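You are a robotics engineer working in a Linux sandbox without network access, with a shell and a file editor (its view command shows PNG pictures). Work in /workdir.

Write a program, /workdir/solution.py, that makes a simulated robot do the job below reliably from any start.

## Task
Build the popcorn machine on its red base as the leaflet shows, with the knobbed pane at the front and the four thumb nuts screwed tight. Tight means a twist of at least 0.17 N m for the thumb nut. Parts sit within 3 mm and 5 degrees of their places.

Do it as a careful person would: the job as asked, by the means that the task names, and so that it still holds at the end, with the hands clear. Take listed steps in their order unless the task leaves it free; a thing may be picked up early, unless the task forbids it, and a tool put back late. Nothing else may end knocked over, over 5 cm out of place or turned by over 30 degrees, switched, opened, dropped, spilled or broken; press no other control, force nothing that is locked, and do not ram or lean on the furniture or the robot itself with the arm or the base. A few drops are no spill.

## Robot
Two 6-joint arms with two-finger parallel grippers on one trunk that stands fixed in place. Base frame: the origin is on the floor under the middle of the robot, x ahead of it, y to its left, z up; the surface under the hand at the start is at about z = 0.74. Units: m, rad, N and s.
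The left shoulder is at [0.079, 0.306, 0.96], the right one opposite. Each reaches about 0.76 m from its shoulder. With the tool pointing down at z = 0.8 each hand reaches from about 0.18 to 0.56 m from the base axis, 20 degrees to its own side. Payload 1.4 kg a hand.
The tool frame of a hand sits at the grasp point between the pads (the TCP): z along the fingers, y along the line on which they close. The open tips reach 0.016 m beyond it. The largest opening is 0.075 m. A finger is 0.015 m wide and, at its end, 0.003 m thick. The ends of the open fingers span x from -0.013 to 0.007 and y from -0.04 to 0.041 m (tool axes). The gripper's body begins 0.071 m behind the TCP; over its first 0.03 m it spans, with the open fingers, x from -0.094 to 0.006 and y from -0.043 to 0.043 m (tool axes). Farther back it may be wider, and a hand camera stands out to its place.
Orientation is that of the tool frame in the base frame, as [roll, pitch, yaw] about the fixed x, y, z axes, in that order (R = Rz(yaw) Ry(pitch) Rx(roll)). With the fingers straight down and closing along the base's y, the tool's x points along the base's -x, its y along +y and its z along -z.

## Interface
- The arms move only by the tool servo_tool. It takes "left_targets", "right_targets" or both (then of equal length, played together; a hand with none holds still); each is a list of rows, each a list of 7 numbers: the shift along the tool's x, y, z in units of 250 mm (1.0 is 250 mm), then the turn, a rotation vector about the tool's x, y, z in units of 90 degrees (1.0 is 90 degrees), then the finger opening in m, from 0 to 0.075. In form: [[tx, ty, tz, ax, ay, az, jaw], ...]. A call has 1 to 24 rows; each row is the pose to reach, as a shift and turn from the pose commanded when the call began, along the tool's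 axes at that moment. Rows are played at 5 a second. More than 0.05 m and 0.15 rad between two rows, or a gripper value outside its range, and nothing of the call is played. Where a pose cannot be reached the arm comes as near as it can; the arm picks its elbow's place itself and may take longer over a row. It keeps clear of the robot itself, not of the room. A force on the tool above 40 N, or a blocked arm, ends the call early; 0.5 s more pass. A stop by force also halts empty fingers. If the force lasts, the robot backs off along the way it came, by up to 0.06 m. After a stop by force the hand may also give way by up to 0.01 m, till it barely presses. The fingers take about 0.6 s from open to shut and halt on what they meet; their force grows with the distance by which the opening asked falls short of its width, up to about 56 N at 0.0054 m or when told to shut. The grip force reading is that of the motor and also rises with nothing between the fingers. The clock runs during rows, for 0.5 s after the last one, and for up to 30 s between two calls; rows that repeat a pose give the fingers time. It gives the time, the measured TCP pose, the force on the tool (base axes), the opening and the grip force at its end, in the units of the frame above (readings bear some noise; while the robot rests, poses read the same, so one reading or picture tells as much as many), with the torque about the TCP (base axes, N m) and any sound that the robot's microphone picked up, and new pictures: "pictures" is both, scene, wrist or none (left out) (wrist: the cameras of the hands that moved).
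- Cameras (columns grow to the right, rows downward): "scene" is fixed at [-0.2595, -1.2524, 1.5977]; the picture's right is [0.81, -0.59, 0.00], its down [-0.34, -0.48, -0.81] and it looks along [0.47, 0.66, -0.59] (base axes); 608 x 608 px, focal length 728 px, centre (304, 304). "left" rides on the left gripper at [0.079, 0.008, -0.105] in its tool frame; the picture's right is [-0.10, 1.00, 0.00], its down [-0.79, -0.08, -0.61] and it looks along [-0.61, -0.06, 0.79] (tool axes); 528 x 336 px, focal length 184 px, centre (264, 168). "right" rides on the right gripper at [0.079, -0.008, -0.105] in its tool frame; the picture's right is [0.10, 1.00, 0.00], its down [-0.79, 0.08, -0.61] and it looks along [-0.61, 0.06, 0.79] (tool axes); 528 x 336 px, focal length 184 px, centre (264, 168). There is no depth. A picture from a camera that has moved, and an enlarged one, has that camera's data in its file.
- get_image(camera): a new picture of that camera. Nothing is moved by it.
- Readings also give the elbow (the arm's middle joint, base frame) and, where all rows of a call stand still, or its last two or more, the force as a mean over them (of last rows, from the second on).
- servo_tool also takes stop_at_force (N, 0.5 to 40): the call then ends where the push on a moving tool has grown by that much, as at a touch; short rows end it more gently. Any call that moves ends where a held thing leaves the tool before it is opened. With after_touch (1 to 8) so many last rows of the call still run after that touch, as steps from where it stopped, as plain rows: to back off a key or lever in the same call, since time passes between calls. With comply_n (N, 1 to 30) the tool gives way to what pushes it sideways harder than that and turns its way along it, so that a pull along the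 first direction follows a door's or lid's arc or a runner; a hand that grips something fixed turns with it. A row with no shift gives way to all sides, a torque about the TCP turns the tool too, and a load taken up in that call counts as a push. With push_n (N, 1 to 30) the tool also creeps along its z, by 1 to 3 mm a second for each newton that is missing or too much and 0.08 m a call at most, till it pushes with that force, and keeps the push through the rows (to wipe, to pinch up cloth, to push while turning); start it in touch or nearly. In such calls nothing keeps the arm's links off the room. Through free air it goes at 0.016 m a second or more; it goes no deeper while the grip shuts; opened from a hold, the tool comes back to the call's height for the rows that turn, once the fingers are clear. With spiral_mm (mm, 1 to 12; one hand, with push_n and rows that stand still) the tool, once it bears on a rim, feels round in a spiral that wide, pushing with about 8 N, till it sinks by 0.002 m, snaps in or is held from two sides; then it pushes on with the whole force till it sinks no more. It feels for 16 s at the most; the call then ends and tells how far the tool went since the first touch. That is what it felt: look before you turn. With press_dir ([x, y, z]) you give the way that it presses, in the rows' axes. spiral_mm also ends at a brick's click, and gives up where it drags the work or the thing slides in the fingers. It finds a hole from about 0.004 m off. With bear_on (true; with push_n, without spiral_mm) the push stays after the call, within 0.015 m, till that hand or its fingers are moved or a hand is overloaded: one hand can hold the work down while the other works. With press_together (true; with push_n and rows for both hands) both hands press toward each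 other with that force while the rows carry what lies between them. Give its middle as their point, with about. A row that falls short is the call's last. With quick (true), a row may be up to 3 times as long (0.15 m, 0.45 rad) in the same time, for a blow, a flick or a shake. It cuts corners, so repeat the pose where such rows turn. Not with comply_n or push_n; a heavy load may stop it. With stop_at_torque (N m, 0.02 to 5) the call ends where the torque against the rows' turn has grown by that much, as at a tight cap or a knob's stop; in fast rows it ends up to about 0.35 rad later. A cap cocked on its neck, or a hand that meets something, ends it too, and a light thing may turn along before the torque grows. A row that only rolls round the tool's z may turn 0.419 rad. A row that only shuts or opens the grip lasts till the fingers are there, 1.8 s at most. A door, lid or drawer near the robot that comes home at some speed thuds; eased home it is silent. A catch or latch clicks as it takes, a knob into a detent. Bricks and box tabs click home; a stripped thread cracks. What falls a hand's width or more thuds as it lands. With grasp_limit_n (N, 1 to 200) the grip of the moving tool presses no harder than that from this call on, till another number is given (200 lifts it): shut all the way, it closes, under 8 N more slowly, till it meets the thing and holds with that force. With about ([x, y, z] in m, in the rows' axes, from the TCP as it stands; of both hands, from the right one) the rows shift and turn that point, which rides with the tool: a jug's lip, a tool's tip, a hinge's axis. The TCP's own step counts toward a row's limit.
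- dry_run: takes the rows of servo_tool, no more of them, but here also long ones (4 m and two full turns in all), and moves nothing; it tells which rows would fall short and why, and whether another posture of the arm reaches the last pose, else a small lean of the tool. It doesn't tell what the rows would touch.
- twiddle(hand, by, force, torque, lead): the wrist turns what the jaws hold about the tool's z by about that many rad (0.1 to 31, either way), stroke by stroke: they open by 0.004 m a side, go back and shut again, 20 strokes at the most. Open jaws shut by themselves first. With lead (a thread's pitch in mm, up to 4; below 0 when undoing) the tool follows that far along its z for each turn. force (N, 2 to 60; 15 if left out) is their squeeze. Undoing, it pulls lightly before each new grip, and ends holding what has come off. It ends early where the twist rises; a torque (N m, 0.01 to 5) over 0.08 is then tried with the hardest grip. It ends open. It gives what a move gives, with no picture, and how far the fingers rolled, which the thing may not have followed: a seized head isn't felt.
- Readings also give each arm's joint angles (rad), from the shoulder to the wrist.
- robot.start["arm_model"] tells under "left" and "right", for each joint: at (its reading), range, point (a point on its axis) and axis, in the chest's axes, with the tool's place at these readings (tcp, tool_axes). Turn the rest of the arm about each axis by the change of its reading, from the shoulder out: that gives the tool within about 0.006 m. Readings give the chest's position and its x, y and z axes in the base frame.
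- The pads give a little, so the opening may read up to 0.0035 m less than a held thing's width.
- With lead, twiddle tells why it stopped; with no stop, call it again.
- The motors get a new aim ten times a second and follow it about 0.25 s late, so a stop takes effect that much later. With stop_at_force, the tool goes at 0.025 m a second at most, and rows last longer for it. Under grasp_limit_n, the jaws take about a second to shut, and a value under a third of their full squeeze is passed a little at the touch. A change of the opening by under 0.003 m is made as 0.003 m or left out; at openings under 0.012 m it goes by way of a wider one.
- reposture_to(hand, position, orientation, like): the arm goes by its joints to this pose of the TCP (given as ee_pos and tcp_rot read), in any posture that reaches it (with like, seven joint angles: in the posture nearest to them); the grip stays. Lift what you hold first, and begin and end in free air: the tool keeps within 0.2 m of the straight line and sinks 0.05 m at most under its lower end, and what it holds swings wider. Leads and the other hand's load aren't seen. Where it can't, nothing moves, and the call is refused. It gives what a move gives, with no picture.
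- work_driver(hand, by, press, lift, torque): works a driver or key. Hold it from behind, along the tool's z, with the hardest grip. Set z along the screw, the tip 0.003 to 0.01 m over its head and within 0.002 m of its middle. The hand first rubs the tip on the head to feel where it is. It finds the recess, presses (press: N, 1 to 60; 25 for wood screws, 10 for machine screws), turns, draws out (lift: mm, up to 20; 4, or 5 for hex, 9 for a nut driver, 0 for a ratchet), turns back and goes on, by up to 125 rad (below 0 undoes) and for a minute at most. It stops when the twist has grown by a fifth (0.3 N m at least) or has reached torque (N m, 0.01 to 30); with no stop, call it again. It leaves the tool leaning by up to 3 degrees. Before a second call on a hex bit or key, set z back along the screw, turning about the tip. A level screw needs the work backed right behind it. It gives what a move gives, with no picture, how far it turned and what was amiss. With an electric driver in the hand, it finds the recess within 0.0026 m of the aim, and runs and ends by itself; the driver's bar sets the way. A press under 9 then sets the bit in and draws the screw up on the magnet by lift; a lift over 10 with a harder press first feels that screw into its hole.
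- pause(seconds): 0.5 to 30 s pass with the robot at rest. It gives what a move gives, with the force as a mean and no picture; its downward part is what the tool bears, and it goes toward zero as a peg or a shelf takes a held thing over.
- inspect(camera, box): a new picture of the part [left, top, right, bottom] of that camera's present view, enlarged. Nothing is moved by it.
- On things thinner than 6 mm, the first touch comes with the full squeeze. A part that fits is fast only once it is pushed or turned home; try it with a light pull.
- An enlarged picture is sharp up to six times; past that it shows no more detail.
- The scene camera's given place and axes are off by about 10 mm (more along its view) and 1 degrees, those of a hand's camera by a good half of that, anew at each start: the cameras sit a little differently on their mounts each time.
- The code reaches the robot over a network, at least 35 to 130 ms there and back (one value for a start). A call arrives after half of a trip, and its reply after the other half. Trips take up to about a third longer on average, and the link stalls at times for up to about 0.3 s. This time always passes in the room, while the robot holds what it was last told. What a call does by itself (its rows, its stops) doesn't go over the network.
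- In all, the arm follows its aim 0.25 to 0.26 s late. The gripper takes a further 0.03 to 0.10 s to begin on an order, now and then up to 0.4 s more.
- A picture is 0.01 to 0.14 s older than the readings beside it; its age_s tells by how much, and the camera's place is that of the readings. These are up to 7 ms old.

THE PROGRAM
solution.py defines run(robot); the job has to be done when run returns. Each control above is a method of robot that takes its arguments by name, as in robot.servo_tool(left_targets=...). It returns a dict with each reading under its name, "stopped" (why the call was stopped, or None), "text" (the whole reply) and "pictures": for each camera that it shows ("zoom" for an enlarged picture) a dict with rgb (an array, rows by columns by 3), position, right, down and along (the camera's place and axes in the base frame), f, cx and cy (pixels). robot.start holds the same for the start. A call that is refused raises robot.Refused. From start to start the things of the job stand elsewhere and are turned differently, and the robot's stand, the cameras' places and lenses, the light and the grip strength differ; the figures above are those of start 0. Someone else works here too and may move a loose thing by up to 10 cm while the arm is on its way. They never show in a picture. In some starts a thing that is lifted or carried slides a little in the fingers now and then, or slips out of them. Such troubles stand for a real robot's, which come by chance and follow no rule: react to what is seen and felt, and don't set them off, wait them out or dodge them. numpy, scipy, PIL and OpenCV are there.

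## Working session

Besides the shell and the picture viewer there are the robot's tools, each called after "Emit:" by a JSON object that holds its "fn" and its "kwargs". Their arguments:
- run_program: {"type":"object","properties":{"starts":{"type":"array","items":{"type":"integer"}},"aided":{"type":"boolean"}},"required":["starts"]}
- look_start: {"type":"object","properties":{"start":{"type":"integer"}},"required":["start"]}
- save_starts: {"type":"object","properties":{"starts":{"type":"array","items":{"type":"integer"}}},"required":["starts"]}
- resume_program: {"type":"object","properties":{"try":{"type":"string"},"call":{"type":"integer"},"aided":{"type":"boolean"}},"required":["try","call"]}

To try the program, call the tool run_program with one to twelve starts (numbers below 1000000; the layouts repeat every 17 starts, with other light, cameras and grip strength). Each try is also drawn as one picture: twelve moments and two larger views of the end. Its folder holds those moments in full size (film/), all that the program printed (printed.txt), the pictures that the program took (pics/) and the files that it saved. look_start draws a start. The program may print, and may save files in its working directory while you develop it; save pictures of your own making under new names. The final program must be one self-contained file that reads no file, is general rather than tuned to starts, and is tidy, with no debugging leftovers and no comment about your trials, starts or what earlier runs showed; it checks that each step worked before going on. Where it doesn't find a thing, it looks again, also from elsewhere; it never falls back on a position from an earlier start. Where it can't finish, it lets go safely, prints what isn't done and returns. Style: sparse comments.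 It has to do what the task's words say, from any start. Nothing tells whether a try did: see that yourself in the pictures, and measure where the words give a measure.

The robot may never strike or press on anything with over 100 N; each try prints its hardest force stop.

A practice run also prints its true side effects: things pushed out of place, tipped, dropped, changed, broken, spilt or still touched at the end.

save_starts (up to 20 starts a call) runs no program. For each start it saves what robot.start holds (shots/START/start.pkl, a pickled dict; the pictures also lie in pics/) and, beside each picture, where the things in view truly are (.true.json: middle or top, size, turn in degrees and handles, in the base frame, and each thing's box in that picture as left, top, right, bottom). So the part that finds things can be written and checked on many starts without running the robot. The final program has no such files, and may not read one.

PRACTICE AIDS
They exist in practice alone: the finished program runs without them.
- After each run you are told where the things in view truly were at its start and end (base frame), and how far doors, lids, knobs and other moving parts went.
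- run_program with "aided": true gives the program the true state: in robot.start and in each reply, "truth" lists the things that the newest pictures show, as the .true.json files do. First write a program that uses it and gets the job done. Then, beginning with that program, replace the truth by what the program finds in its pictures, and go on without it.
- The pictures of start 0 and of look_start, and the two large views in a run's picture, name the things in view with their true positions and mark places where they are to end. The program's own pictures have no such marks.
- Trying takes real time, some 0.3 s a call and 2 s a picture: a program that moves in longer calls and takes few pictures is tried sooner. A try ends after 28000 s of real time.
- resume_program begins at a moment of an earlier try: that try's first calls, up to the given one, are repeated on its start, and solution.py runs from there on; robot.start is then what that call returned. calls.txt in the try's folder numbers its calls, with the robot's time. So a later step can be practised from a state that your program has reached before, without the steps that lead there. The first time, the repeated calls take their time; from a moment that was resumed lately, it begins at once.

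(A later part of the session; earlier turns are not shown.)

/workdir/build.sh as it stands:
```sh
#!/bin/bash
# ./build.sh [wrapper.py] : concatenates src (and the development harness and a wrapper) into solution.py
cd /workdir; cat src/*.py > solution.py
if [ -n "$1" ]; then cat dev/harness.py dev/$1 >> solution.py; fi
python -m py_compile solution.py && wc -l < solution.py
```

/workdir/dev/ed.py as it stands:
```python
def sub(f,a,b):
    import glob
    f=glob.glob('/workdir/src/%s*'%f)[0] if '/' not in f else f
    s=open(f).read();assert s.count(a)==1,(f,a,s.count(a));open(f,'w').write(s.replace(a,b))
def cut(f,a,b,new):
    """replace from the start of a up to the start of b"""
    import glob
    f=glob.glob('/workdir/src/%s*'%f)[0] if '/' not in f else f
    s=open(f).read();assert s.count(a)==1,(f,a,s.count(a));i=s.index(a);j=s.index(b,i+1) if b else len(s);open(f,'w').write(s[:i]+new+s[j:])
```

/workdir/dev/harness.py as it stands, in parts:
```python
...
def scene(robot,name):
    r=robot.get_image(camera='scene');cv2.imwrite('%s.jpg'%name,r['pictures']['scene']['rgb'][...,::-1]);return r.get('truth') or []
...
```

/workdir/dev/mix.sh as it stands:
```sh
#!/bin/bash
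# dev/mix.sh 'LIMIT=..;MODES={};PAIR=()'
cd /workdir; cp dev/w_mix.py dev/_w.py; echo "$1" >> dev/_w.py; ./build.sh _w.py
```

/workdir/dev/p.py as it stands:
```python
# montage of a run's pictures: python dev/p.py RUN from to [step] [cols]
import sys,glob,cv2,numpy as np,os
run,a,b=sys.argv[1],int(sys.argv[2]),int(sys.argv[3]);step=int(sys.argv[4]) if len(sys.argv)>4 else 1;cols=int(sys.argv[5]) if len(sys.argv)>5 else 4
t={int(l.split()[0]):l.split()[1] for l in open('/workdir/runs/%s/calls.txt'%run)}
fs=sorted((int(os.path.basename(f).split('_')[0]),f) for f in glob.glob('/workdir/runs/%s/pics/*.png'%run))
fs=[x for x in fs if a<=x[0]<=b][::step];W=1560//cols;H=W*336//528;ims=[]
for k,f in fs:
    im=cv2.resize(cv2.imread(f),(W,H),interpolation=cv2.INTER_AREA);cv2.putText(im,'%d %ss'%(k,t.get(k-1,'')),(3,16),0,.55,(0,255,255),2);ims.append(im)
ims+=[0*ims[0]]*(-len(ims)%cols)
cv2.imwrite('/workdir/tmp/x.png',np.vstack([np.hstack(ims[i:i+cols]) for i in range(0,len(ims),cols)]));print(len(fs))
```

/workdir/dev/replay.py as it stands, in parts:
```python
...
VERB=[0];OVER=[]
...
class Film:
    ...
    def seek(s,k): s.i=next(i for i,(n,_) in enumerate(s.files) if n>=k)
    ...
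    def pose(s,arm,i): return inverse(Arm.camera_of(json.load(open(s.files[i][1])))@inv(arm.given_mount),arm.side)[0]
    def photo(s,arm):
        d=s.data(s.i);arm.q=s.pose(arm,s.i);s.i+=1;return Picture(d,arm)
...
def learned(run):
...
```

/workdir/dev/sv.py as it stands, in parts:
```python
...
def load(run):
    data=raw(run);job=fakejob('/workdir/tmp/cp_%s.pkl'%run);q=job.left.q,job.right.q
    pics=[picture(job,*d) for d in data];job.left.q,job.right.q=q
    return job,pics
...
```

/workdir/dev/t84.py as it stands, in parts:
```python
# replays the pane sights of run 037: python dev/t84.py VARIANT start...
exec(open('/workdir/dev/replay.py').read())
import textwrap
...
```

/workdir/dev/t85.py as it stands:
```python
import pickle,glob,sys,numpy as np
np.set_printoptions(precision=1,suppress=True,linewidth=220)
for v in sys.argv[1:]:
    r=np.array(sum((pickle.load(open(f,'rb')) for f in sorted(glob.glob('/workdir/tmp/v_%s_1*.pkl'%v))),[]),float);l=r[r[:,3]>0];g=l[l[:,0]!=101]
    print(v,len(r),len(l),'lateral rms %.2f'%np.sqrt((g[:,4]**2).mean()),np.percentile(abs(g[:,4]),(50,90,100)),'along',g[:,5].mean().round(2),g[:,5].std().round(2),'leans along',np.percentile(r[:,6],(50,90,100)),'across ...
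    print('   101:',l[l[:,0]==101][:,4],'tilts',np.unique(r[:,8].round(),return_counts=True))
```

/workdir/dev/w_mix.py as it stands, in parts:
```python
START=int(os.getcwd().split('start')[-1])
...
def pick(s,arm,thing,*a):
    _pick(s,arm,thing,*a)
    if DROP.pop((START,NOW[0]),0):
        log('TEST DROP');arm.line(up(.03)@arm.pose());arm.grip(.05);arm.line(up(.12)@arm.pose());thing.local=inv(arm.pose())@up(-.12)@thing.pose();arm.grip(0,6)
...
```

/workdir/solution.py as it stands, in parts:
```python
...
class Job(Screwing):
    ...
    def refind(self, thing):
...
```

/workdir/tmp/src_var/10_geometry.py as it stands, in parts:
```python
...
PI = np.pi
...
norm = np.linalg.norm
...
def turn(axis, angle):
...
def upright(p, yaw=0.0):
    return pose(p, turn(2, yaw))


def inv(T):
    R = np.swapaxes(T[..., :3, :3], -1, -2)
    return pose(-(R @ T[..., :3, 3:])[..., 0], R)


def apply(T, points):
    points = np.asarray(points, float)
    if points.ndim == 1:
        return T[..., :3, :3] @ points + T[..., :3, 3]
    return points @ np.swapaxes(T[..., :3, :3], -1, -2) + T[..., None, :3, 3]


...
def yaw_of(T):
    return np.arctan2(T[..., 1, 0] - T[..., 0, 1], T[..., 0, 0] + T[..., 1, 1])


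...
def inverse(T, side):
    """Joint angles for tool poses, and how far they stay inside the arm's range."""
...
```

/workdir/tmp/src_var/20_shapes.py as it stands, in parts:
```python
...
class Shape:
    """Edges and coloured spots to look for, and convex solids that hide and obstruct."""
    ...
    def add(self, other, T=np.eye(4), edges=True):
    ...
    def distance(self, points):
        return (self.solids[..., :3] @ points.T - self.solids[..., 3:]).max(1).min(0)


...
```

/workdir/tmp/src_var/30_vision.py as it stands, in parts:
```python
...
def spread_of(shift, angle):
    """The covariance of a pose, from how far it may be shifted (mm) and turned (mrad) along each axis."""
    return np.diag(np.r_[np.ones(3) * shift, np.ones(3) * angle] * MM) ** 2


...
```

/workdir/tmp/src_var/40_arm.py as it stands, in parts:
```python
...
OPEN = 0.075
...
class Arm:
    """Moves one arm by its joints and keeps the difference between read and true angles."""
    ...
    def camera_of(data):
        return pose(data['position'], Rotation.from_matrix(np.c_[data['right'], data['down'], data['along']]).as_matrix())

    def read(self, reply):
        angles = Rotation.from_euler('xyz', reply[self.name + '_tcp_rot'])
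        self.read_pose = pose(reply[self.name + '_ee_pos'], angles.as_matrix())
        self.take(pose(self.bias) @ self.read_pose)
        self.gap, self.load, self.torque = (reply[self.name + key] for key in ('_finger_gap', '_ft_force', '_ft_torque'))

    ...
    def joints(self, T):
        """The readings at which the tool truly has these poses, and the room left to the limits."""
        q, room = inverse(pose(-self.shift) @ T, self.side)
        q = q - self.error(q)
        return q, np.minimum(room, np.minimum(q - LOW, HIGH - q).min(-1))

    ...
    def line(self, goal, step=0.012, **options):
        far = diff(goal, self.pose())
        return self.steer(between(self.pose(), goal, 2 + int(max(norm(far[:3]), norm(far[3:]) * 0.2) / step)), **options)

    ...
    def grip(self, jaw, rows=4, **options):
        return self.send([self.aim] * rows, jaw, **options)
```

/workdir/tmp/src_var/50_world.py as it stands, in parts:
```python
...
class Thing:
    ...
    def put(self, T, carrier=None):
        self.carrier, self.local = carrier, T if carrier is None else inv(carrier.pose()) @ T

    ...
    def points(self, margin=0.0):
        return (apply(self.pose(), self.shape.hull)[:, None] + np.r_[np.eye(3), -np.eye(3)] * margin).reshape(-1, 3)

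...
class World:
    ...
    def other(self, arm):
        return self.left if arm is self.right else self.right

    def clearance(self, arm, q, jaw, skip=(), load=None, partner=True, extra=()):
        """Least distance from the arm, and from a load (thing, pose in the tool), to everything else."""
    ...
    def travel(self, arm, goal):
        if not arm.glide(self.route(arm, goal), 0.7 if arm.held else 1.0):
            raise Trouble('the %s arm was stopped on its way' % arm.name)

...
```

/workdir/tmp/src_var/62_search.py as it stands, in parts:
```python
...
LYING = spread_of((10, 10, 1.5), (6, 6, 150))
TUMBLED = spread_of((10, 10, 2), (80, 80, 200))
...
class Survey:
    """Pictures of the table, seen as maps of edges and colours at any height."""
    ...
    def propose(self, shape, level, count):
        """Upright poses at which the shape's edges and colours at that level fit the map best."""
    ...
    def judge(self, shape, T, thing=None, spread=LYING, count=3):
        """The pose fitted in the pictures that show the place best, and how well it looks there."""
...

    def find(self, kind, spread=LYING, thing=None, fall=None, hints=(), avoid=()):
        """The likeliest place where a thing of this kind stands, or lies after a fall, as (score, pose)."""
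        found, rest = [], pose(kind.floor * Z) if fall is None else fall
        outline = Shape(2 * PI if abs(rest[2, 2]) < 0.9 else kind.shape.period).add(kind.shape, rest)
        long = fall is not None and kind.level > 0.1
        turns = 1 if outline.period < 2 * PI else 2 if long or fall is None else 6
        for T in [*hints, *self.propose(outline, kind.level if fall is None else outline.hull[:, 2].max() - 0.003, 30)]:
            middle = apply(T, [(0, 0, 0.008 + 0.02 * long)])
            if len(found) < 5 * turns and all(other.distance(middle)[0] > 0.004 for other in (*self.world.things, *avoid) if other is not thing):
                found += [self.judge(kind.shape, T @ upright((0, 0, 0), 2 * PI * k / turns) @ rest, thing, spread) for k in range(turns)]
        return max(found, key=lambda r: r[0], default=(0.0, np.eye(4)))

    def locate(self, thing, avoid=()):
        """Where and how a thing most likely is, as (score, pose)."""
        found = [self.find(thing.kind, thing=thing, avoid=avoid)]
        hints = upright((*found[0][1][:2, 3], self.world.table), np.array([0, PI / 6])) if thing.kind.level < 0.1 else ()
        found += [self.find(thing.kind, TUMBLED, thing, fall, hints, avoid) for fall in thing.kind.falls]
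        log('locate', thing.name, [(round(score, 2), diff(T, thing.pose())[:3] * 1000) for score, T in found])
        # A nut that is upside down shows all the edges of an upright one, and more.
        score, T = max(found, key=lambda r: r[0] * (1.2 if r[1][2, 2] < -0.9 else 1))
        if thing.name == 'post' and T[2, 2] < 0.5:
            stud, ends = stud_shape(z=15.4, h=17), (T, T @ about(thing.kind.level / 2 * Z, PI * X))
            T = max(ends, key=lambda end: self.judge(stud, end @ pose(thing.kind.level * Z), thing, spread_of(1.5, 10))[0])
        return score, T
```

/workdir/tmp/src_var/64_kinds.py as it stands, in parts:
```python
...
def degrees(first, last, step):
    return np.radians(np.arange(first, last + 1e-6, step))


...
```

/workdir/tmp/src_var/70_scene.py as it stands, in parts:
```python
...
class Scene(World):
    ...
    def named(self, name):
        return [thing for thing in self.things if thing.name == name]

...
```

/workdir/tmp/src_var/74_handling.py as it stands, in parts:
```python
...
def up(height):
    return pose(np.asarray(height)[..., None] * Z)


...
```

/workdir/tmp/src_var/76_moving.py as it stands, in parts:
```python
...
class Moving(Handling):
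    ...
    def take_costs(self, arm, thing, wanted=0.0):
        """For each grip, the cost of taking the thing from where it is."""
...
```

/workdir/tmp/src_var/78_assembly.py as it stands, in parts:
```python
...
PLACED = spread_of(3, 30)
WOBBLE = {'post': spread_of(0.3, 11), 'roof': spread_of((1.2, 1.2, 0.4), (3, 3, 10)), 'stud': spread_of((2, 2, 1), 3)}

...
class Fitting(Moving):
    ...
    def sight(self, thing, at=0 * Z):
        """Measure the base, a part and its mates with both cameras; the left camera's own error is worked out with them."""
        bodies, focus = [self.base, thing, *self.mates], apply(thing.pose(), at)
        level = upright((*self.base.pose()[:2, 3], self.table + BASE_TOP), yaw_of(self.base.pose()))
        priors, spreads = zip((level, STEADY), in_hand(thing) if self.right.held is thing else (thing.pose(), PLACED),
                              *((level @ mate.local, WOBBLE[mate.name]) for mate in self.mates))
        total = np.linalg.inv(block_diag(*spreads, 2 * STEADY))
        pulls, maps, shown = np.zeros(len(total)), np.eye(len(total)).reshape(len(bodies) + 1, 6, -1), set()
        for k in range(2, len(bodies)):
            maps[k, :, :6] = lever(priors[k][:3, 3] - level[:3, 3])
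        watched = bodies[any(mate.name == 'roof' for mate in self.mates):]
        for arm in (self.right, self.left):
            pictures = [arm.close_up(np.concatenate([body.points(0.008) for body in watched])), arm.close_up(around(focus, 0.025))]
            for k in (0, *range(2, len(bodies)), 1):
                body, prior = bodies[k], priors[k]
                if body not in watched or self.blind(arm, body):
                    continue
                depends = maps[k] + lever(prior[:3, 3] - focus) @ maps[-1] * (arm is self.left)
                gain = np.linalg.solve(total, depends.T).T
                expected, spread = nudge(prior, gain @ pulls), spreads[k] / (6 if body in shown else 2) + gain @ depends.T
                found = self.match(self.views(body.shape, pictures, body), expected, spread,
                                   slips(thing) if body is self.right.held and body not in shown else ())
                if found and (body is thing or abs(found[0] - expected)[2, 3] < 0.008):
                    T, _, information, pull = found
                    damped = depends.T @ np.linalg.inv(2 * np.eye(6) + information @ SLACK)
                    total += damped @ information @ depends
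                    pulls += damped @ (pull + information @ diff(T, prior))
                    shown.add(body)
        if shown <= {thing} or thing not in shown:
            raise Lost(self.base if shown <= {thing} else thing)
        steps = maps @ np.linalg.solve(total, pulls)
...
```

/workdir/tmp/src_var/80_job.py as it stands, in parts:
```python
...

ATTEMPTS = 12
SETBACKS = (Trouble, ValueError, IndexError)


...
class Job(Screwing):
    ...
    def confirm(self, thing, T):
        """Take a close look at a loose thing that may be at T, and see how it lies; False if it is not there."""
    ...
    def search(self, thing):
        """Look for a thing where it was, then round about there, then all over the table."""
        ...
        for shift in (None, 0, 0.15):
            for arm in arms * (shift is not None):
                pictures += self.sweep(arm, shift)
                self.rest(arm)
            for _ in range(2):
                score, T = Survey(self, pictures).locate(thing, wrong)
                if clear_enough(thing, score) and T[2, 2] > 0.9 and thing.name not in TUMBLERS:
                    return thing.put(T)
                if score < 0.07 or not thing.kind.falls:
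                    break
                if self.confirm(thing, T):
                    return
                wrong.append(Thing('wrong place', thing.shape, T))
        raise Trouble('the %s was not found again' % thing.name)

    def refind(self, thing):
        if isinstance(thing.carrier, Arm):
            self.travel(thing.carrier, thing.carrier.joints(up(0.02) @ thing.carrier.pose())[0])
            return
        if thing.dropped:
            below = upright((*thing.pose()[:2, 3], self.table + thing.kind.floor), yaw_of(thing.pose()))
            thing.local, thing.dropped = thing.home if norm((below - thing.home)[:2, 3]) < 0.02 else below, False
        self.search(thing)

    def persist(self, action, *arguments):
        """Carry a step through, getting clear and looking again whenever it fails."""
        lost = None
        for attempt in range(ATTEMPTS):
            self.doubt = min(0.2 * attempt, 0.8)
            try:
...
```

```bash
cd /workdir; cat dev/w_mix.py; cat dev/harness.py
```

```text
START=int(os.getcwd().split('start')[-1])
def check(job,robot,tag):
    try:
        tr=scene(robot,'after_%s'%tag)
        b=[t for t in tr if 'machine base' in t['name']]
        if not b: return
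        B=upright(np.array(b[0]['centre']),np.radians(b[0]['yaw']))
        log('TRUTH',tag,[(TN.get(t['name'],t['name']),(apply(inv(B),np.array(t['centre']))*1000+(0,-3,2)).round().tolist(),t.get('tilt')) for t in tr if t is not b[0] and norm(np.array(t['centre'][:2])-B[:2,3])<.13 and t['centre'][2]>.79])
    except Exception: log(traceback.format_exc())
def clock(robot): return 'wall %.0f cpu %.0f sim %.0f'%(time.time()-T0,time.process_time(),robot.last['time'])
SETS={};DROP={};NOW=[0];_pick=Job.pick
def pick(s,arm,thing,*a):
    _pick(s,arm,thing,*a)
    if DROP.pop((START,NOW[0]),0):
        log('TEST DROP');arm.line(up(.03)@arm.pose());arm.grip(.05);arm.line(up(.12)@arm.pose());thing.local=inv(arm.pose())@up(-.12)@thing.pose();arm.grip(0,6)
Job.pick=pick
TIPS={}
def tip(job,name,times):
    import textwrap
    src=open(__file__ if '__file__' in globals() else '/workdir/solution.py').read();i=src.index('    def turn_over');src=src[i:src.index('    def plan_relay',i)]
    ns=dict(globals());exec(textwrap.dedent(src).replace('np.arccos(ends[:, 2, 2])','np.arccos(-ends[:, 2, 2])'),ns)
    th=min((t for t in job.named(name) if not t.fitted),key=lambda t:norm(t.pose()[:3,3]-(.35,-.1,.74)))
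    for _ in range(times):
        try: log('TEST TIP');job.doubt=0;ns['turn_over'](job,th);job.refind(th);log('TEST TIPPED',th.pose()[2,2].round(2));scene(job.left.robot,'tipped_%d'%Spy.n)
        except Trouble as t: log('TEST TIP failed',t);job.withdraw()
def body(job,robot):
    log('START',time.strftime('%X'))
    if not job.things: job.learn();save(job,'learn')
    order=MODES.get(START,range(20))
    for k,step in enumerate(job.steps()):
        if k==5: save(job,'drag')
        if k>max(order): break
        if k not in order: continue
        NOW[0]=k;log('STEP',k,step[:1],clock(robot));globals().update(SETS.get((START,k),{}))
        if (START,k) in TIPS: tip(job,*TIPS[START,k])
        try: job.step(*step)
        except Trouble as t:
            log('GAVE UP',k,t);job.withdraw()
            if step[0] in('post','roof'): break
            if step[0]=='nut':
                for n in job.named('nut'): n.fitted=n.fitted or n.carrier is job.base
        save(job,'%d'%k);check(job,robot,k)
    job.withdraw();log('END',clock(robot))
run=guarded(None,body)


# ================================================================ development harness (not part of the program)
import pickle,os,time,sys,traceback
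np.set_printoptions(precision=1,suppress=True,linewidth=220)
_log=open('log.txt','w',buffering=1)
def log(*a): print('[%d]'%Spy.n,*a,file=_log)
T0=time.time()
class Spy:
    n=0
    def __init__(s,r): s.r=r;s.start=r.start;s.Refused=r.Refused;s.last=r.start
    def __getattr__(s,name):
        def call(**kw):
            Spy.n+=1
            if time.time()-T0>LIMIT*60: raise TimeoutError('wall limit')
            try: out=getattr(s.r,name)(**kw)
            except s.Refused as e: log('REFUSED',name,e);raise
            odd={k:v for k,v in out.items() if v is not None and not k.startswith(('left_','right_','chest')) and 'joints allow' not in k and 'it has an f' not in k+str(v) and k not in('text','time','pictures','truth') and k not in('camera','stops so far','taken') and not k.startswith('stopped in')}
            if odd: log('  !',name,str(odd)[:300])
            if 'right_ee_pos' in out: s.last=out
            return out
        return call
os.makedirs('fits',exist_ok=True);FITS=dict(on=True,k=0)
def seen(views,T,prior,score):
    import types;thing=types.SimpleNamespace(name=next((n for n,k in KINDS.items() if k.shape is views[0][0]),'frame')+'/'+views[0][1].arm.name[0])
    FITS['k']+=1;name='%04d_%d'%(Spy.n,FITS['k']);ims=[]
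    log('   fit',name,thing.name,'%.2f'%score,'%.2f'%colour_match(views[0],T),diff(T,prior)*1000)
    if not FITS['on']: return
    for shape,p,screens in views:
        im=p.rgb.copy()
        for u,v in edge_points(shape,T,p,screens,6)[1]: cv2.circle(im,(int(u*16),int(v*16)),9,(0,255,255),-1,cv2.LINE_AA,4)
        ims.append(im[::-1,::-1,::-1])
    cv2.imwrite('fits/%s.jpg'%name,np.hstack(ims))
    pickle.dump((thing.name,T,prior,score,[(p.rgb,p.f,p.centre,p.T,p.tool,p.jaw,p.arm.grey,[(s.solids,s.opaque,T,g) for s,T,g in sc]) for _,p,sc in views]),open('fits/%s.pkl'%name,'wb'))
def save(job,tag):
    def ref(c): return None if c is None else ('arm',c.name) if isinstance(c,Arm) else ('thing',job.things.index(c))
    things=[dict({k:v for k,v in vars(t).items() if k not in('shape','kind','carrier')},carrier=ref(t.carrier),shape=None if t.kind else vars(t.shape)) for t in job.things]
    arms={a.name:dict({k:v for k,v in vars(a).items() if k not in('robot','held')},held=ref(a.held)) for a in(job.left,job.right)}
    rest={k:v for k,v in vars(job).items() if k not in('things','left','right','body','base','robot','mates')}
    pickle.dump((Spy.n,things,arms,rest,job.left.robot.start),open('cp_%s.pkl'%tag,'wb'));log('CHECKPOINT',tag,'time %.0f'%job.left.robot.last['time'])
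def restore(cls,robot,path):
    n,things,arms,rest,start=pickle.load(open(path,'rb'));Spy.n=n;robot.start=start;job=cls(robot);vars(job).update(rest)
    for d in things:
        t=Thing(d['name'],None,None);vars(t).update(d);job.things.append(t)
        if d['shape'] is None: t.kind=KINDS[t.name];t.shape=t.kind.shape
        else: t.kind=None;t.shape=Shape();vars(t.shape).update(d['shape'])
    def deref(c): return c and(getattr(job,c[1]) if c[0]=='arm' else job.things[c[1]])
    for t in job.things: t.carrier=deref(t.carrier)
    for k,d in arms.items(): a=getattr(job,k);vars(a).update(d);a.held=deref(a.held)
    job.base=job.named('base')[0];return job
TN={'popcorn machine base':'base','steel pan':'pan','heater ring':'heater','popping pot':'pot','brass stirrer':'stirrer','popping pot lid':'lid','corner post':'post','serving pane':'knobbed pane','machine roof':'roof','popcorn sign':'sign','kernel cup':'cup','thumb nut':'nut'}
def truth(robot,cameras=('scene',),raw=False):
    out=[]
    for c in cameras: out+=robot.get_image(camera=c).get('truth') or []
    if raw: log(out)
    return out
def shot(name,*pics): cv2.imwrite(name+'.png',np.hstack([p.rgb[::-1,::-1,::-1] for p in pics]))
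def guarded(path,body):
    def run(robot):
        robot=Spy(robot);job=restore(Job,robot,'/workdir/runs/'+path) if path else Job(robot)
        try: body(job,robot)
        except Exception: log(traceback.format_exc())
    return run
def scene(robot,name):
    r=robot.get_image(camera='scene');cv2.imwrite('%s.jpg'%name,r['pictures']['scene']['rgb'][...,::-1]);return r.get('truth') or []
def where_from(job):
    tb=traceback.extract_tb(sys.exc_info()[2]);scene(job.left.robot,'trouble_%04d'%Spy.n);save(job,'trouble_%04d'%Spy.n)
    return '>'.join(f.name for f in tb)+':%d'%tb[-1].lineno
_rec=open('sends.pkl','wb');_send=Arm.send
def send(s,aims,jaw=None,**o):
    a0,q0=s.aim,s.q
    try: return _send(s,aims,jaw,**o)
    finally:
        f=sys._getframe(1);pickle.dump((Spy.n,s.side,[x.f_code.co_name for x in(f,f.f_back,f.f_back.f_back)],a0,q0,np.float32(aims),s.q,s.sag,s.held and s.held.name,s.in_step),_rec);_rec.flush()
Arm.send=send
```

```bash
cd /workdir; cat dev/ed.py; cd dev; cat > e2.py <<'E'
exec(open('ed.py').read())
sub('78',"*((level @ mate.local, WOBBLE[mate.name]) for mate in self.mates))","*((level @ (mate.goal if mate.name == 'post' else mate.local), WOBBLE[mate.name]) for mate in self.mates))")
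cut('62',"    def find(self","    def locate(",'''    def vacant(self, T, height, others):
        """Whether none of the others stands at this place or fills it at this height."""
        return all(other.distance(apply(T, [height * Z]))[0] > 0.004 and norm((other.pose() - T)[:2, 3]) > 0.012 * bool(other.kind) for other in others)

    def find(self, kind, spread=LYING, thing=None, fall=None, hints=(), avoid=()):
        """The likeliest place where a thing of this kind stands, or lies after a fall, as (score, pose)."""
        found, rest = [], pose(kind.floor * Z) if fall is None else fall
        outline = Shape(2 * PI if abs(rest[2, 2]) < 0.9 else kind.shape.period).add(kind.shape, rest)
        long = fall is not None and kind.level > 0.1
        turns = 1 if outline.period < 2 * PI else 2 if long or fall is None else 6
        others = [other for other in (*self.world.things, *avoid) if other is not thing]
        # A part that was dropped may have come to rest on a low one.
        lifts = (0, 0.004, 0.008) if thing and not kind.falls else (0,)
        for T in [*hints, *self.propose(outline, kind.level if fall is None else outline.hull[:, 2].max() - 0.003, 30)]:
            lift = next((lift for lift in lifts if self.vacant(T, 0.008 + 0.02 * long + lift, others)), None)
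            if len(found) < 5 * turns and lift is not None:
                found += [self.judge(kind.shape, T @ upright(lift * Z, 2 * PI * k / turns) @ rest, thing, spread) for k in range(turns)]
        return max(found, key=lambda r: r[0], default=(0.0, np.eye(4)))

''')
E
python e2.py; cd ..; git diff --no-index --stat src_bak14 src | tail -3; sed -n 60,100p src/62_search.py; cat > dev/t86.py <<'E'
exec(open('/workdir/dev/replay.py').read())
job,film=learned('037_start111');VERB[0]=1;R,L=job.right,job.left
t=job.named('pan')[0];t.carrier,t.local,t.fitted=job.base,up(-.004),True
th=job.named('heater')[0];R.gap=L.gap=R.jaw=L.jaw=OPEN
def pics(a,b):
    out=[];film.seek(a)
    while film.i<len(film.files) and film.files[film.i][0]<=b:
        C=Arm.camera_of(json.load(open(film.files[film.i][1])))
        arm=max((R,L),key=lambda a:min(inverse(C@inv(a.given_mount),a.side)[1],.05)-abs(C[1,3]-.3*a.side)*.05)
        out.append(film.photo(arm))
    job.rest(R);job.rest(L)
    return out
tilt=lambda T:np.degrees(np.arccos(T[2,2])).round()
for b in(279,335):
    P=pics(270,b);P=[p for k,p in enumerate(P) if k not in(1,3)];print(b,len(P),''.join(p.arm.name[0] for p in P));S=Survey(job,P)
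    for sp in(LYING,TUMBLED):
        s,T=S.find(th.kind,sp,th);print(' located',round(s,2),T[:3,3]*1000,tilt(T))
th.put(T);print('costs',[job.take_costs(a,th).min() for a in(R,L)],np.isfinite(job.take_costs(R,th)).sum())
for n in('stirrer','lid'):
    o=job.named(n)[0];print(n,o.pose()[:3,3]*1000,o.distance(th.points()).min())
    for sp in(LYING,TUMBLED):
        s,T=Survey(job,P[:1]).find(o.kind,sp,o);print('  ',round(s,2),T[:3,3]*1000,tilt(T),np.degrees(yaw_of(T)))
    o.put(T)
print('costs',[job.take_costs(a,th).min() for a in(R,L)],np.isfinite(job.take_costs(R,th)).sum())
E
cat dev/load.py; OMP_NUM_THREADS=1 python dev/t86.py
```

```text
def sub(f,a,b):
    import glob
    f=glob.glob('/workdir/src/%s*'%f)[0] if '/' not in f else f
    s=open(f).read();assert s.count(a)==1,(f,a,s.count(a));open(f,'w').write(s.replace(a,b))
def cut(f,a,b,new):
    """replace from the start of a up to the start of b"""
    import glob
    f=glob.glob('/workdir/src/%s*'%f)[0] if '/' not in f else f
    s=open(f).read();assert s.count(a)==1,(f,a,s.count(a));i=s.index(a);j=s.index(b,i+1) if b else len(s);open(f,'w').write(s[:i]+new+s[j:])
            best_yaw[response > best] = yaw
            best = np.maximum(best, response)
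        return [upright((*self.cells[i, j], self.world.table), best_yaw[i, j]) for j, i in peaks_of(best, count, 9)]

    def judge(self, shape, T, thing=None, spread=LYING, count=3):
        """The pose fitted in the pictures that show the place best, and how well it looks there."""
        points, ranked = apply(T, shape.hull[::max(1, len(shape.hull) // 40)]), []
        for picture in self.pictures:
            if picture.shows(points).mean() > 0.4:
                screens = hand_screen(picture) + self.world.screens(picture.arm, thing)
                ranked.append((picture.shows(points, screens).mean() ** 2 / norm(picture.T[:3, 3] - T[:3, 3]), picture, screens))
        results = []
        for worth, picture, screens in sorted(ranked, key=lambda item: -item[0])[:count]:
            view = (shape, picture, screens)
            fitted, score = fit([view], T, spread, 50 if spread is ROUGH else 12)[:2]
            results.append((score * colour_match(view, fitted), worth, fitted))
        if not results:
            return 0.0, T
        score = np.average([r[0] for r in results], weights=[r[1] + 1e-6 for r in results])
        return score, max(results, key=lambda r: r[0] * r[1])[2]

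    def vacant(self, T, height, others):
        """Whether none of the others stands at this place or fills it at this height."""
        return all(other.distance(apply(T, [height * Z]))[0] > 0.004 and norm((other.pose() - T)[:2, 3]) > 0.012 * bool(other.kind) for other in others)

    def find(self, kind, spread=LYING, thing=None, fall=None, hints=(), avoid=()):
        """The likeliest place where a thing of this kind stands, or lies after a fall, as (score, pose)."""
        found, rest = [], pose(kind.floor * Z) if fall is None else fall
        outline = Shape(2 * PI if abs(rest[2, 2]) < 0.9 else kind.shape.period).add(kind.shape, rest)
        long = fall is not None and kind.level > 0.1
        turns = 1 if outline.period < 2 * PI else 2 if long or fall is None else 6
        others = [other for other in (*self.world.things, *avoid) if other is not thing]
        # A part that was dropped may have come to rest on a low one.
        lifts = (0, 0.004, 0.008) if thing and not kind.falls else (0,)
        for T in [*hints, *self.propose(outline, kind.level if fall is None else outline.hull[:, 2].max() - 0.003, 30)]:
            lift = next((lift for lift in lifts if self.vacant(T, 0.008 + 0.02 * long + lift, others)), None)
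            if len(found) < 5 * turns and lift is not None:
                found += [self.judge(kind.shape, T @ upright(lift * Z, 2 * PI * k / turns) @ rest, thing, spread) for k in range(turns)]
        return max(found, key=lambda r: r[0], default=(0.0, np.eye(4)))

    def locate(self, thing, avoid=()):
import glob,sys,pickle
sys.path.insert(0,'/workdir/dev')
for _f in sorted(glob.glob('/workdir/src/*.py')): exec(compile(open(_f).read(),_f,'exec'))
np.set_printoptions(precision=3,suppress=True,linewidth=200)
from util import mont
import inspect as _insp
def defaults(f): return {k:v.default for k,v in _insp.signature(f).parameters.items() if v.default is not _insp._empty and not isinstance(v.default,bool)}
def draw(views,T,z=1,gamma=1):
    shape,pic,screens=views
    im=cv2.resize(np.uint8((pic.rgb/255.)**gamma*255),None,fx=z,fy=z,interpolation=cv2.INTER_CUBIC)
    for u,v in edge_points(shape,T,pic,screens,5)[1]: cv2.circle(im,(int(((u+.5)*z-.5)*16),int(((v+.5)*z-.5)*16)),9,(0,255,255),-1,cv2.LINE_AA,4)
    return im
def fitdims(make,par,obs,R=(8,5,3,3),free=None,sd=3.):
    """obs: [T, [(kwargs,picture,screens)], spread]"""
    par=dict(par);keys=free or list(par);T0=[o[0].copy() for o in obs];n=len(keys)
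    for reach in R:
        B=[];cache={}
        for m,(T,views,spread) in enumerate(obs):
            for kw,p,sc in views:
                key=str(kw)
                if key not in cache: cache[key]=[make(**kw,**par)]+[make(**kw,**{**par,k:par[k]+.1}) for k in keys]
                sh,*alt=cache[key];pts,px,nr=edge_points(sh,T,p,sc,3)
                if not len(pts): continue
                eye=apply(inv(T),p.T[:3,3]);S=sh.segments(eye);L=apply(inv(T),pts);D=S[:,1]-S[:,0]
                t=np.clip(((L[:,None]-S[:,0])*D).sum(2)/((D*D).sum(1)+1e-18),0,1);i=norm(S[:,0]+t[...,None]*D-L[:,None],axis=2).argmin(1);t=t[np.arange(len(i)),i][:,None]
                J=np.zeros((len(pts),n+6*len(obs)));J[:,n+6*m:n+6*m+6]=edge_jacobian(p,T,pts,nr)
                for k,a in enumerate(alt):
                    A=a.segments(eye)[i];J[:,k]=((p.project(apply(T,A[:,0]+t*(A[:,1]-A[:,0])))-px)*nr).sum(1)/.1
                B.append((J,*edge_candidates(p,px,nr,reach+2)))
        J,C,Q=map(np.concatenate,zip(*B));d=np.zeros(J.shape[1])
        P=np.diag(np.concatenate([[sd]*n]+[o[2] for o in obs])**-2.);e=np.concatenate([[0]*n]+[diff(a,o[0]) for a,o in zip(T0,obs)])
        for sig in np.geomspace(reach/2,max(reach/6,.6),10):
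            r,w=soft_match(C-(J@d)[:,None],Q,sig);H=J.T@(J*w[:,None])+P;d+=np.linalg.solve(H,J.T@(w*r)+P@(e-d))
        for k,key in enumerate(keys): par[key]+=d[k]
        for m,o in enumerate(obs): o[0]=nudge(o[0],d[n+6*m:n+6*m+6])
    s=np.sqrt(np.diag(np.linalg.inv(H)))
    print(', '.join('%s=%.2f(%.2f)'%(k,par[k],x) for k,x in zip(keys,s)))
    return par
279 2 rr
 located 0.27 [ 337.7 -426.3  738.7] 0.0
 located 0.33 [ 336.2 -424.4  738.7] 6.0
335 24 rrrrrrrrrrrrrrllllllllrr
 located 0.42 [ 301.4 -351.   742.9] 0.0
 located 0.45 [ 301.1 -351.7  743. ] 2.0
costs [np.float64(0.3127736956271937), np.float64(inf)] 71
stirrer [ 299.6 -320.2  738. ] -0.003005709691909545
   0.47 [ 282.2 -315.7  738.1] 0.0 29.407181325062353
   0.46 [ 281.6 -315.4  738.1] 1.0 28.97952575529481
lid [ 423.8 -347.6  737.3] 0.05120766464210268
   0.72 [ 441.  -344.9  737.1] 0.0 0.49761891766424415
   0.71 [ 440.7 -345.1  737.6] 2.0 1.7075249191549124
costs [np.float64(0.2879694914535412), np.float64(inf)] 60bash: git: command not found
```

```bash
cd /workdir; python dev/p.py 037_start111 266 281 1 3; ls runs/037_start111/pics | grep json | sed -n '1,400p' | awk -F_ '$1>=262 && $1<=284' | tr '\n' ' '; sed -n '262,284p' runs/037_start111/calls.txt | cut -c1-140
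```

```text
4
270_zoom.json 271_zoom.json 278_zoom.json 279_zoom.json 262 368.0 s reposture_to
263 369.8 s servo_tool
264 369.9 s inspect
265 370.0 s inspect
266 370.8 s reposture_to
267 373.0 s servo_tool
268 373.1 s inspect
269 373.2 s inspect
270 374.0 s reposture_to
271 375.8 s servo_tool
272 375.9 s inspect
273 376.0 s inspect
274 376.8 s reposture_to
275 380.4 s servo_tool
276 381.2 s reposture_to
277 384.2 s servo_tool
278 384.3 s inspect
279 384.4 s inspect
280 385.2 s reposture_to
281 387.0 s servo_tool
282 387.1 s inspect
283 387.2 s inspect
284 388.1 s reposture_to
```

View /workdir/tmp/x.png

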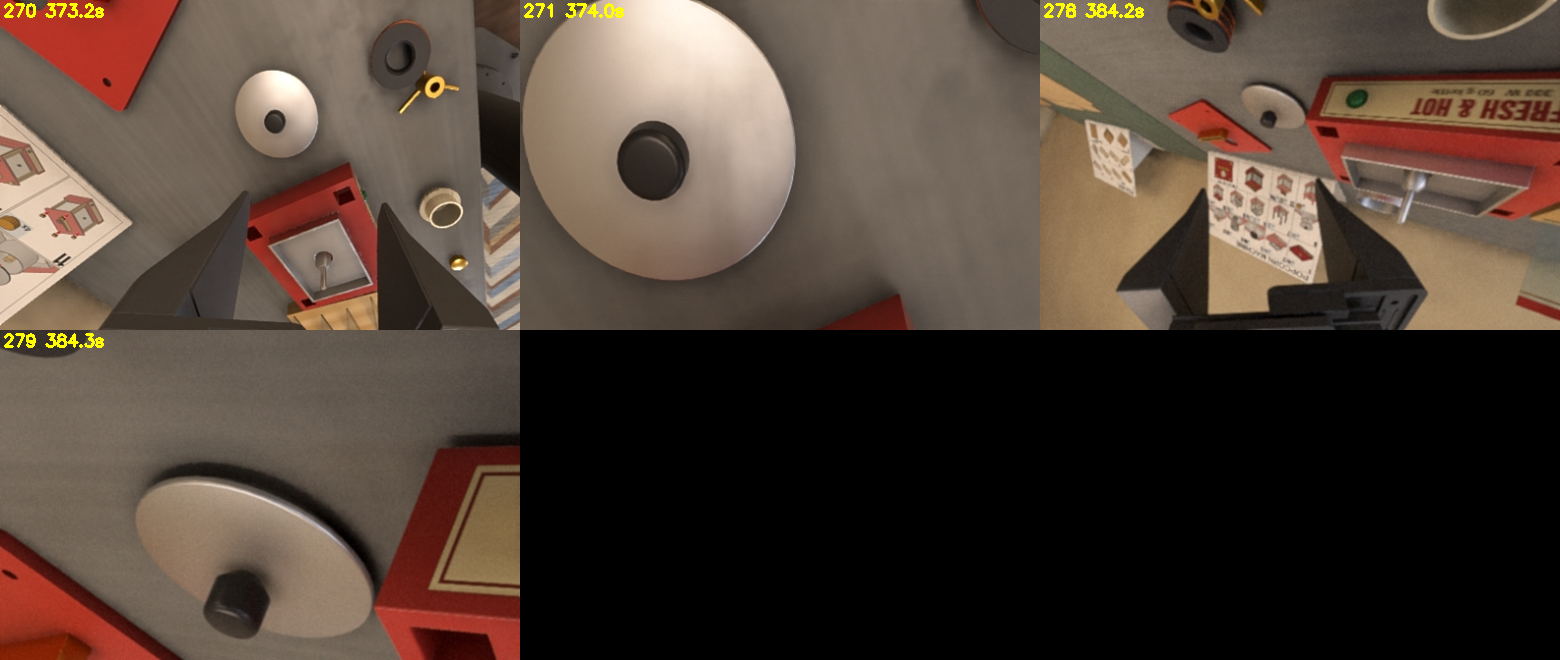

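```bash
cd /workdir/dev; cat > e2.py <<'E'
exec(open('ed.py').read())
sub('62',"found = [self.find(thing.kind, thing=thing, avoid=avoid)]","found = [self.find(thing.kind, LYING if thing.kind.falls else TUMBLED, thing, avoid=avoid)]")
sub('80',"if score < 0.07 or not thing.kind.falls:","if score < 0.07 or thing.kind.passable:")
sub('80',"""        self.search(thing)

""","""        self.search(thing)
        heap = [other for other in self.things if other.name in SMALL and other.carrier is None and other.distance(thing.points()).min() < 0.01]
        for other in heap * (len(heap) > 1):
            self.confirm(other, other.pose())
            log('heap', other.name, other.pose()[:3, 3] * 1000, other.pose()[2, 2])

""")
sub('80',"ATTEMPTS = 12\n","ATTEMPTS = 12\nSMALL = ('heater', 'pot', 'stirrer', 'lid', 'nut', 'cup')\n")
E
python e2.py; cd ..; python - <<'E'
s=open('dev/t86.py').read()
s=s.replace("        out.append(film.photo(arm))","        out.append(film.photo(L if film.files[film.i][0] in(278,279) else arm))").replace("for b in(279,335)","for b in(271,279)")
open('dev/t86.py','w').write(s)
E
OMP_NUM_THREADS=1 python dev/t86.py; cat tmp/var2.txt
```

```text
271 1 r
 located 0.17 [ 306.  -350.6  738.8] 0.0
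 located 0.17 [ 303.6 -350.5  739.8] 1.0
279 2 rl
 located 0.23 [ 308.2 -350.1  742.5] 0.0
 located 0.31 [ 307.7 -351.8  743.3] 7.0
costs [np.float64(0.30461627456378326), np.float64(inf)] 71
stirrer [ 299.6 -320.2  738. ] 0.001349534598025429
   0.38 [ 282.1 -315.6  738.1] 0.0 29.299802672760528
   0.39 [ 280.8 -315.3  738. ] 3.0 28.410589781927936
lid [ 423.8 -347.6  737.3] 0.04247926530085831
   0.72 [ 441.  -344.9  737.1] 0.0 0.49761891766424415
   0.71 [ 440.7 -345.1  737.6] 2.0 1.7075249191549124
costs [np.float64(0.2655838990464889), np.float64(inf)] 69
```

```bash
cd /workdir; python - <<'E'
s=open('dev/w_mix.py').read()
i=s.index("def pick(s");j=s.index("Job.pick=pick")
s=s[:i]+'''def pick(s,arm,thing,*a):
    _pick(s,arm,thing,*a)
    mode=DROP.pop((START,NOW[0]),0)
    if mode:
        here=thing.pose();near=min((t for t in s.things if t is not thing and t.carrier is None and t.name in('stirrer','lid','roof','nut','heater')),key=lambda t:norm((t.pose()-here)[:2,3]),default=thing)
        rng=np.random.default_rng(START+NOW[0])
        for k in range(300):
            way=turn(2,rng.uniform(-PI,PI))@X*rng.uniform(.03,.09)+Z*rng.uniform(0,.02)
            if mode==2 and k<200 and near is not thing: way=(near.pose()-here)[:3,3]*(1,1,0)+turn(2,rng.uniform(-PI,PI))@X*rng.uniform(.035,.06)+Z*rng.uniform(0,.02)
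            T=pose(way)@arm.pose();q,room=arm.joints(np.array([T,up(.08)@T]))
            if room.min()>.05 and here[0,3]+way[0]>s.table_edge+.05 and s.clearance(arm,q[0],thing.kind.opening,load=(thing,thing.local))[0]>.012: break
        else: q=None
        if q is not None: s.travel(arm,q[0])
        log('TEST DROP',thing.name,mode,k,near.name,thing.pose()[:3,3]*1000);arm.grip(thing.kind.opening+.01);arm.line(up(.08)@arm.pose());thing.local=inv(arm.pose())@pose(turn(2,rng.uniform(-PI,PI))@X*.04-.08*Z)@thing.pose()
        log('TEST FELL',[(t['name'],np.array(t['centre'])*1000,t.get('tilt')) for t in scene(arm.robot,'fell_%d'%Spy.n) if TN.get(t['name'],t['name'])==thing.name]);arm.grip(0,6)
'''+s[j:]
open('dev/w_mix.py','w').write(s)
E
sleep 420; cat tmp/var2.txt
```

```text
(no output)
```

```bash
cd /workdir; sleep 570; cat tmp/var2.txt; ls tmp/v_*
```

```text
100 3 880 the knobbed pane is not where it was
101 0 834 the narrow pane is not where it was
tmp/v_goal7_100.pkl
tmp/v_goal7_104.pkl
tmp/v_goal_100.pkl
tmp/v_goal_101.pkl
tmp/v_goal_104.pkl
tmp/v_now_100.pkl
tmp/v_now_104.pkl
```

```bash
cd /workdir; rm tmp/v_goal_101.pkl; python dev/t85.py now goal goal7; sleep 420; cat tmp/var2.txt
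```

```text
now 313 84 lateral rms 1.43 [1.  2.5 3.9] along -0.51 1.11 leans along [1.  4.5 8.3] across [0.9 5.3 8.2]
   101: [ 7.7  5.9  0.9  1.3  1.9 -0.4 -0.2 -0.   0.2  1.2 -0.1 -1.4 -3.8  3.5  4.1] tilts (array([20., 30., 40., 50.]), array([  6,  48, 134, 125]))
goal 313 83 lateral rms 1.14 [0.9 1.9 3. ] along -0.35 1.12 leans along [0.6 2.6 4.7] across [0.7 2.2 5.4]
   101: [  4.8   3.6  -4.8  -4.3  -4.   -3.4  -3.1  -4.6  -4.8  -5.1 -10.6  -5.4  -5.6  -5.7   1.5   2.1] tilts (array([20., 30., 40., 50.]), array([  6,  48, 134, 125]))
goal7 313 84 lateral rms 1.11 [0.9 1.8 3. ] along -0.24 1.02 leans along [0.5 1.9 3.1] across [0.5 1.5 2.6]
   101: [ 4.4  3.2 -5.6 -4.  -4.4 -4.4 -3.7 -4.7 -5.  -5.6 -5.3 -5.5 -5.6 -5.8  0.8  1.8] tilts (array([20., 30., 40., 50.]), array([  6,  48, 134, 125]))
100 3 880 the knobbed pane is not where it was
101 0 834 the narrow pane is not where it was
100 3 880 the knobbed pane is not where it was
101 0 834 the narrow pane is not where it was
goal7 313 84 lateral rms 1.11 [0.9 1.8 3. ] along -0.24 1.02 leans along [0.5 1.9 3.1] across [0.5 1.5 2.6]
   101: [ 4.4  3.2 -5.6 -4.  -4.4 -4.4 -3.7 -4.7 -5.  -5.6 -5.3 -5.5 -5.6 -5.8  0.8  1.8] tilts (array([20., 30., 40., 50.]), array([  6,  48, 134, 125]))
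gate 313 83 lateral rms 1.14 [0.9 1.9 3. ] along -0.35 1.12 leans along [0.6 2.7 4.7] across [0.7 2.1 4.6]
   101: [ 4.8  3.6 -5.7 -5.2 -4.6 -5.2 -4.7 -4.8 -5.1 -5.6 -3.2 -4.7 -5.  -5.2  2.   2.4] tilts (array([20., 30., 40., 50.]), array([  6,  48, 134, 125]))
```

```bash
cd /workdir/dev; cat > e2.py <<'E'
exec(open('ed.py').read())
sub('78',"spread_of(0.3, 11)","spread_of(0.3, 7.5)")
sub('78',"abs(found[0] - expected)[2, 3] < 0.008)","abs(found[0] - expected)[2, 3] < (0.012 if arm is self.left else 0.008))")
E
python e2.py; cd ..; (timeout 500 python dev/sim.py 029_start21/cp_drag.pkl 12 | grep -v "^   " | tail -15); cat dev/sim.py | head -60
```

```text
12 knobbed pane cpu 3 sim 58 pics 21 calls 29
13 roof cpu 2 sim 51 pics 16 calls 23
14 nut cpu 3 sim 105 pics 20 calls 48
15 nut cpu 3 sim 121 pics 20 calls 57
16 nut cpu 5 sim 120 pics 20 calls 57
17 nut cpu 10 sim 159 pics 24 calls 75
18 cup cpu 6 sim 52 pics 16 calls 25
19 sign cpu 4 sim 79 pics 22 calls 44
# smoke test on a kinematic mock: python dev/sim.py CHECKPOINT [first step]
exec(open('/workdir/dev/fake.py').read())
import traceback,os
np.set_printoptions(precision=1)
V=[int(os.environ.get("V",0))]
def log(*a):
    if V[0] or str(a[0]).split()[0] in('TROUBLE','pass','relay','direct','strokes','drag') and a[0]!='drag': print('   ',*a,flush=True)
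def seen(*a): pass
def shot(*a): pass
def probe(*a): pass
def where_from(job):
    tb=traceback.extract_tb(sys.exc_info()[2]);return '>'.join(f.name for f in tb)+':%d'%tb[-1].lineno
class Spy: n=0
class Mock:
    class Refused(Exception): pass
    def __init__(s,job):
        s.job=job;s.start=job.left.robot.start;s.t=0;s.pics=0;s.calls=0;s.last={'right_ft_torque':0,'right_grip_force':0}
        s.q={a.name:a.q.copy() for a in(job.left,job.right)};s.cmd={a.name:forward(a.aim,a.side) for a in(job.left,job.right)};s.gap={a.name:a.gap for a in(job.left,job.right)}
        for a in(job.left,job.right): a.robot=s;a.bias=0*a.bias
    def reply(s):
        s.calls+=1;out={'stopped':None}
        for n,side in(('left',1),('right',-1)):
            T=forward(s.q[n],side);out.update({n+'_ee_pos':T[:3,3],n+'_tcp_rot':Rotation.from_matrix(T[:3,:3]).as_euler('xyz'),n+'_finger_gap':s.gap[n],n+'_ft_force':[0,0,0],n+'_ft_torque':[0,0,getattr(s,'tz',0)]})
        return out
    def servo_tool(s,left_targets=None,right_targets=None,**o):
        n='left' if left_targets else 'right';arm=getattr(s.job,n);rows=np.array(left_targets or right_targets);assert len(rows)<=24
        prev=np.eye(4)
        for r in rows:
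            D=pose(r[:3]*.25,matrix(r[3:6]*PI/2));d=diff(D,prev);prev=D
            if norm(d[:3])>.05*(3 if o.get('quick') else 1) or norm(d[3:])>.15*(3 if o.get('quick') else 1): raise s.Refused('step')
            T=s.cmd[n]@D;a=inverse(T,arm.side)[0];s.q[n]=s.q[n].clip(a-DEADBAND,a+DEADBAND)
        s.cmd[n]=T;s.t+=len(rows)*.2+.6
        if rows[-1,6]>0: s.gap[n]=rows[-1,6]
        elif not arm.held: s.gap[n]=min((t for t in s.job.things if t.kind),key=lambda t:t.distance(apply(arm.pose(),[(0,0,.012)]))[0]).kind.width
        return s.reply()
    def reposture_to(s,hand,position,orientation,like):
        s.cmd[hand]=pose(position,Rotation.from_euler('xyz',orientation).as_matrix());return s.reply()
    def get_image(s,camera,key=None):
        s.pics+=1;arm=getattr(s.job,camera);T=forward(s.q[camera],arm.side)@arm.given_mount
        return {'pictures':{key or camera:dict(s.start['pictures'][camera],position=T[:3,3],right=T[:3,0],down=T[:3,1],along=T[:3,2])}}
    def inspect(s,camera,box): return s.get_image(camera,'zoom')
class Test(Job):
    k=0
    def match(s,views,prior,spread,others=(),least=0): return prior,.7,np.diag([1e7]*3+[1e4]*3),np.zeros(6)
    def bear(s,poses,force=0*Z,at=0*Z): Job.bear(s,poses)
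    def drag(s,grip,path): s.base.put(path[-1])
    def misfit(s,*a): Job.misfit(s,*a);return 0
    def pinch(s,*a): s.k+=1;s.right.robot.tz=.5*(s.k>3);Job.pinch(s,*a)
    def tighten(s,*a): s.k=0;Job.tighten(s,*a)
    def settle(s,T,d): Job.settle(s,T,d+.004);Job.settle(s,T,d);return True
    def catch(s,*a): Job.catch(s,*a);return True
    def on_stud(s,*a): Job.on_stud(s,*a);return True
    def lodge(s,*a): Job.lodge(s,*a);return True
    def let_go(s,arm,carrier=None,**k):
        th=arm.held;Job.let_go(s,arm,carrier,**k)
    def install(s,thing,goal,depth):
        Job.install(s,thing,goal,depth);thing.local=thing.goal
arg=sys.argv[1]
job=fakeworld(int(arg)) if arg.isdigit() else fakejob('/workdir/runs/'+arg)
job.drags=int(os.environ.get("DRAGS",0));job.__class__=Test;m=Mock(job);job.mates=[];job.doubt=0
```

```bash
cd /workdir; cat >> dev/t86.py <<'E'
job.search=lambda t:None;job.confirm=lambda t,T:print('confirm',t.name);job.refind(th)
E
OMP_NUM_THREADS=1 python dev/t86.py | tail -4
for s in 100 102 103 104 105 106 107 108 109 110; do rm -rf runs/037_start$s/pics; done; du -sh /workdir
dev/mix.sh 'LIMIT=200;MODES={};SETS={};TIPS={};DROP={(203,1):2,(204,0):1,(204,14):1,(205,1):2,(205,18):1,(206,2):1,(206,15):2,(207,3):2,(207,13):1,(208,4):1,(208,17):1,(209,2):2,(209,18):1,(210,3):1,(210,8):1,(211,4):2,(211,16):1,(212,1):1,(212,18):1,(213,0):2,(213,13):1}'
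cp -r src src_bak15
python - <<'E'
import re
s=open('/workdir/solution.py').read()
print(s[-3500:-2200])
E
```

```text
confirm heater
heap heater [ 307.7 -351.8  743.3] 0.9925194804040189
confirm stirrer
heap stirrer [ 280.8 -315.3  738. ] 0.9989362703385308
1.9G	/workdir
2597
.array(t['centre']))*1000+(0,-3,2)).round().tolist(),t.get('tilt')) for t in tr if t is not b[0] and norm(np.array(t['centre'][:2])-B[:2,3])<.13 and t['centre'][2]>.79])
    except Exception: log(traceback.format_exc())
def clock(robot): return 'wall %.0f cpu %.0f sim %.0f'%(time.time()-T0,time.process_time(),robot.last['time'])
SETS={};DROP={};NOW=[0];_pick=Job.pick
def pick(s,arm,thing,*a):
    _pick(s,arm,thing,*a)
    mode=DROP.pop((START,NOW[0]),0)
    if mode:
        here=thing.pose();near=min((t for t in s.things if t is not thing and t.carrier is None and t.name in('stirrer','lid','roof','nut','heater')),key=lambda t:norm((t.pose()-here)[:2,3]),default=thing)
        rng=np.random.default_rng(START+NOW[0])
        for k in range(300):
            way=turn(2,rng.uniform(-PI,PI))@X*rng.uniform(.03,.09)+Z*rng.uniform(0,.02)
            if mode==2 and k<200 and near is not thing: way=(near.pose()-here)[:3,3]*(1,1,0)+turn(2,rng.uniform(-PI,PI))@X*rng.uniform(.035,.06)+Z*rng.uniform(0,.02)
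            T=pose(way)@arm.pose();q,room=arm.joints(np.array([T,up(.08)@T]))
            if room.min()>.05 and here[0,3]+way[0]>s.table_edge+.05 and s.clearance(arm,q[0],thing.kind.opening,load=(thing,thing.local))[0]>.012: break
        else: q=None
        if q is not None: s.travel(arm,q
```

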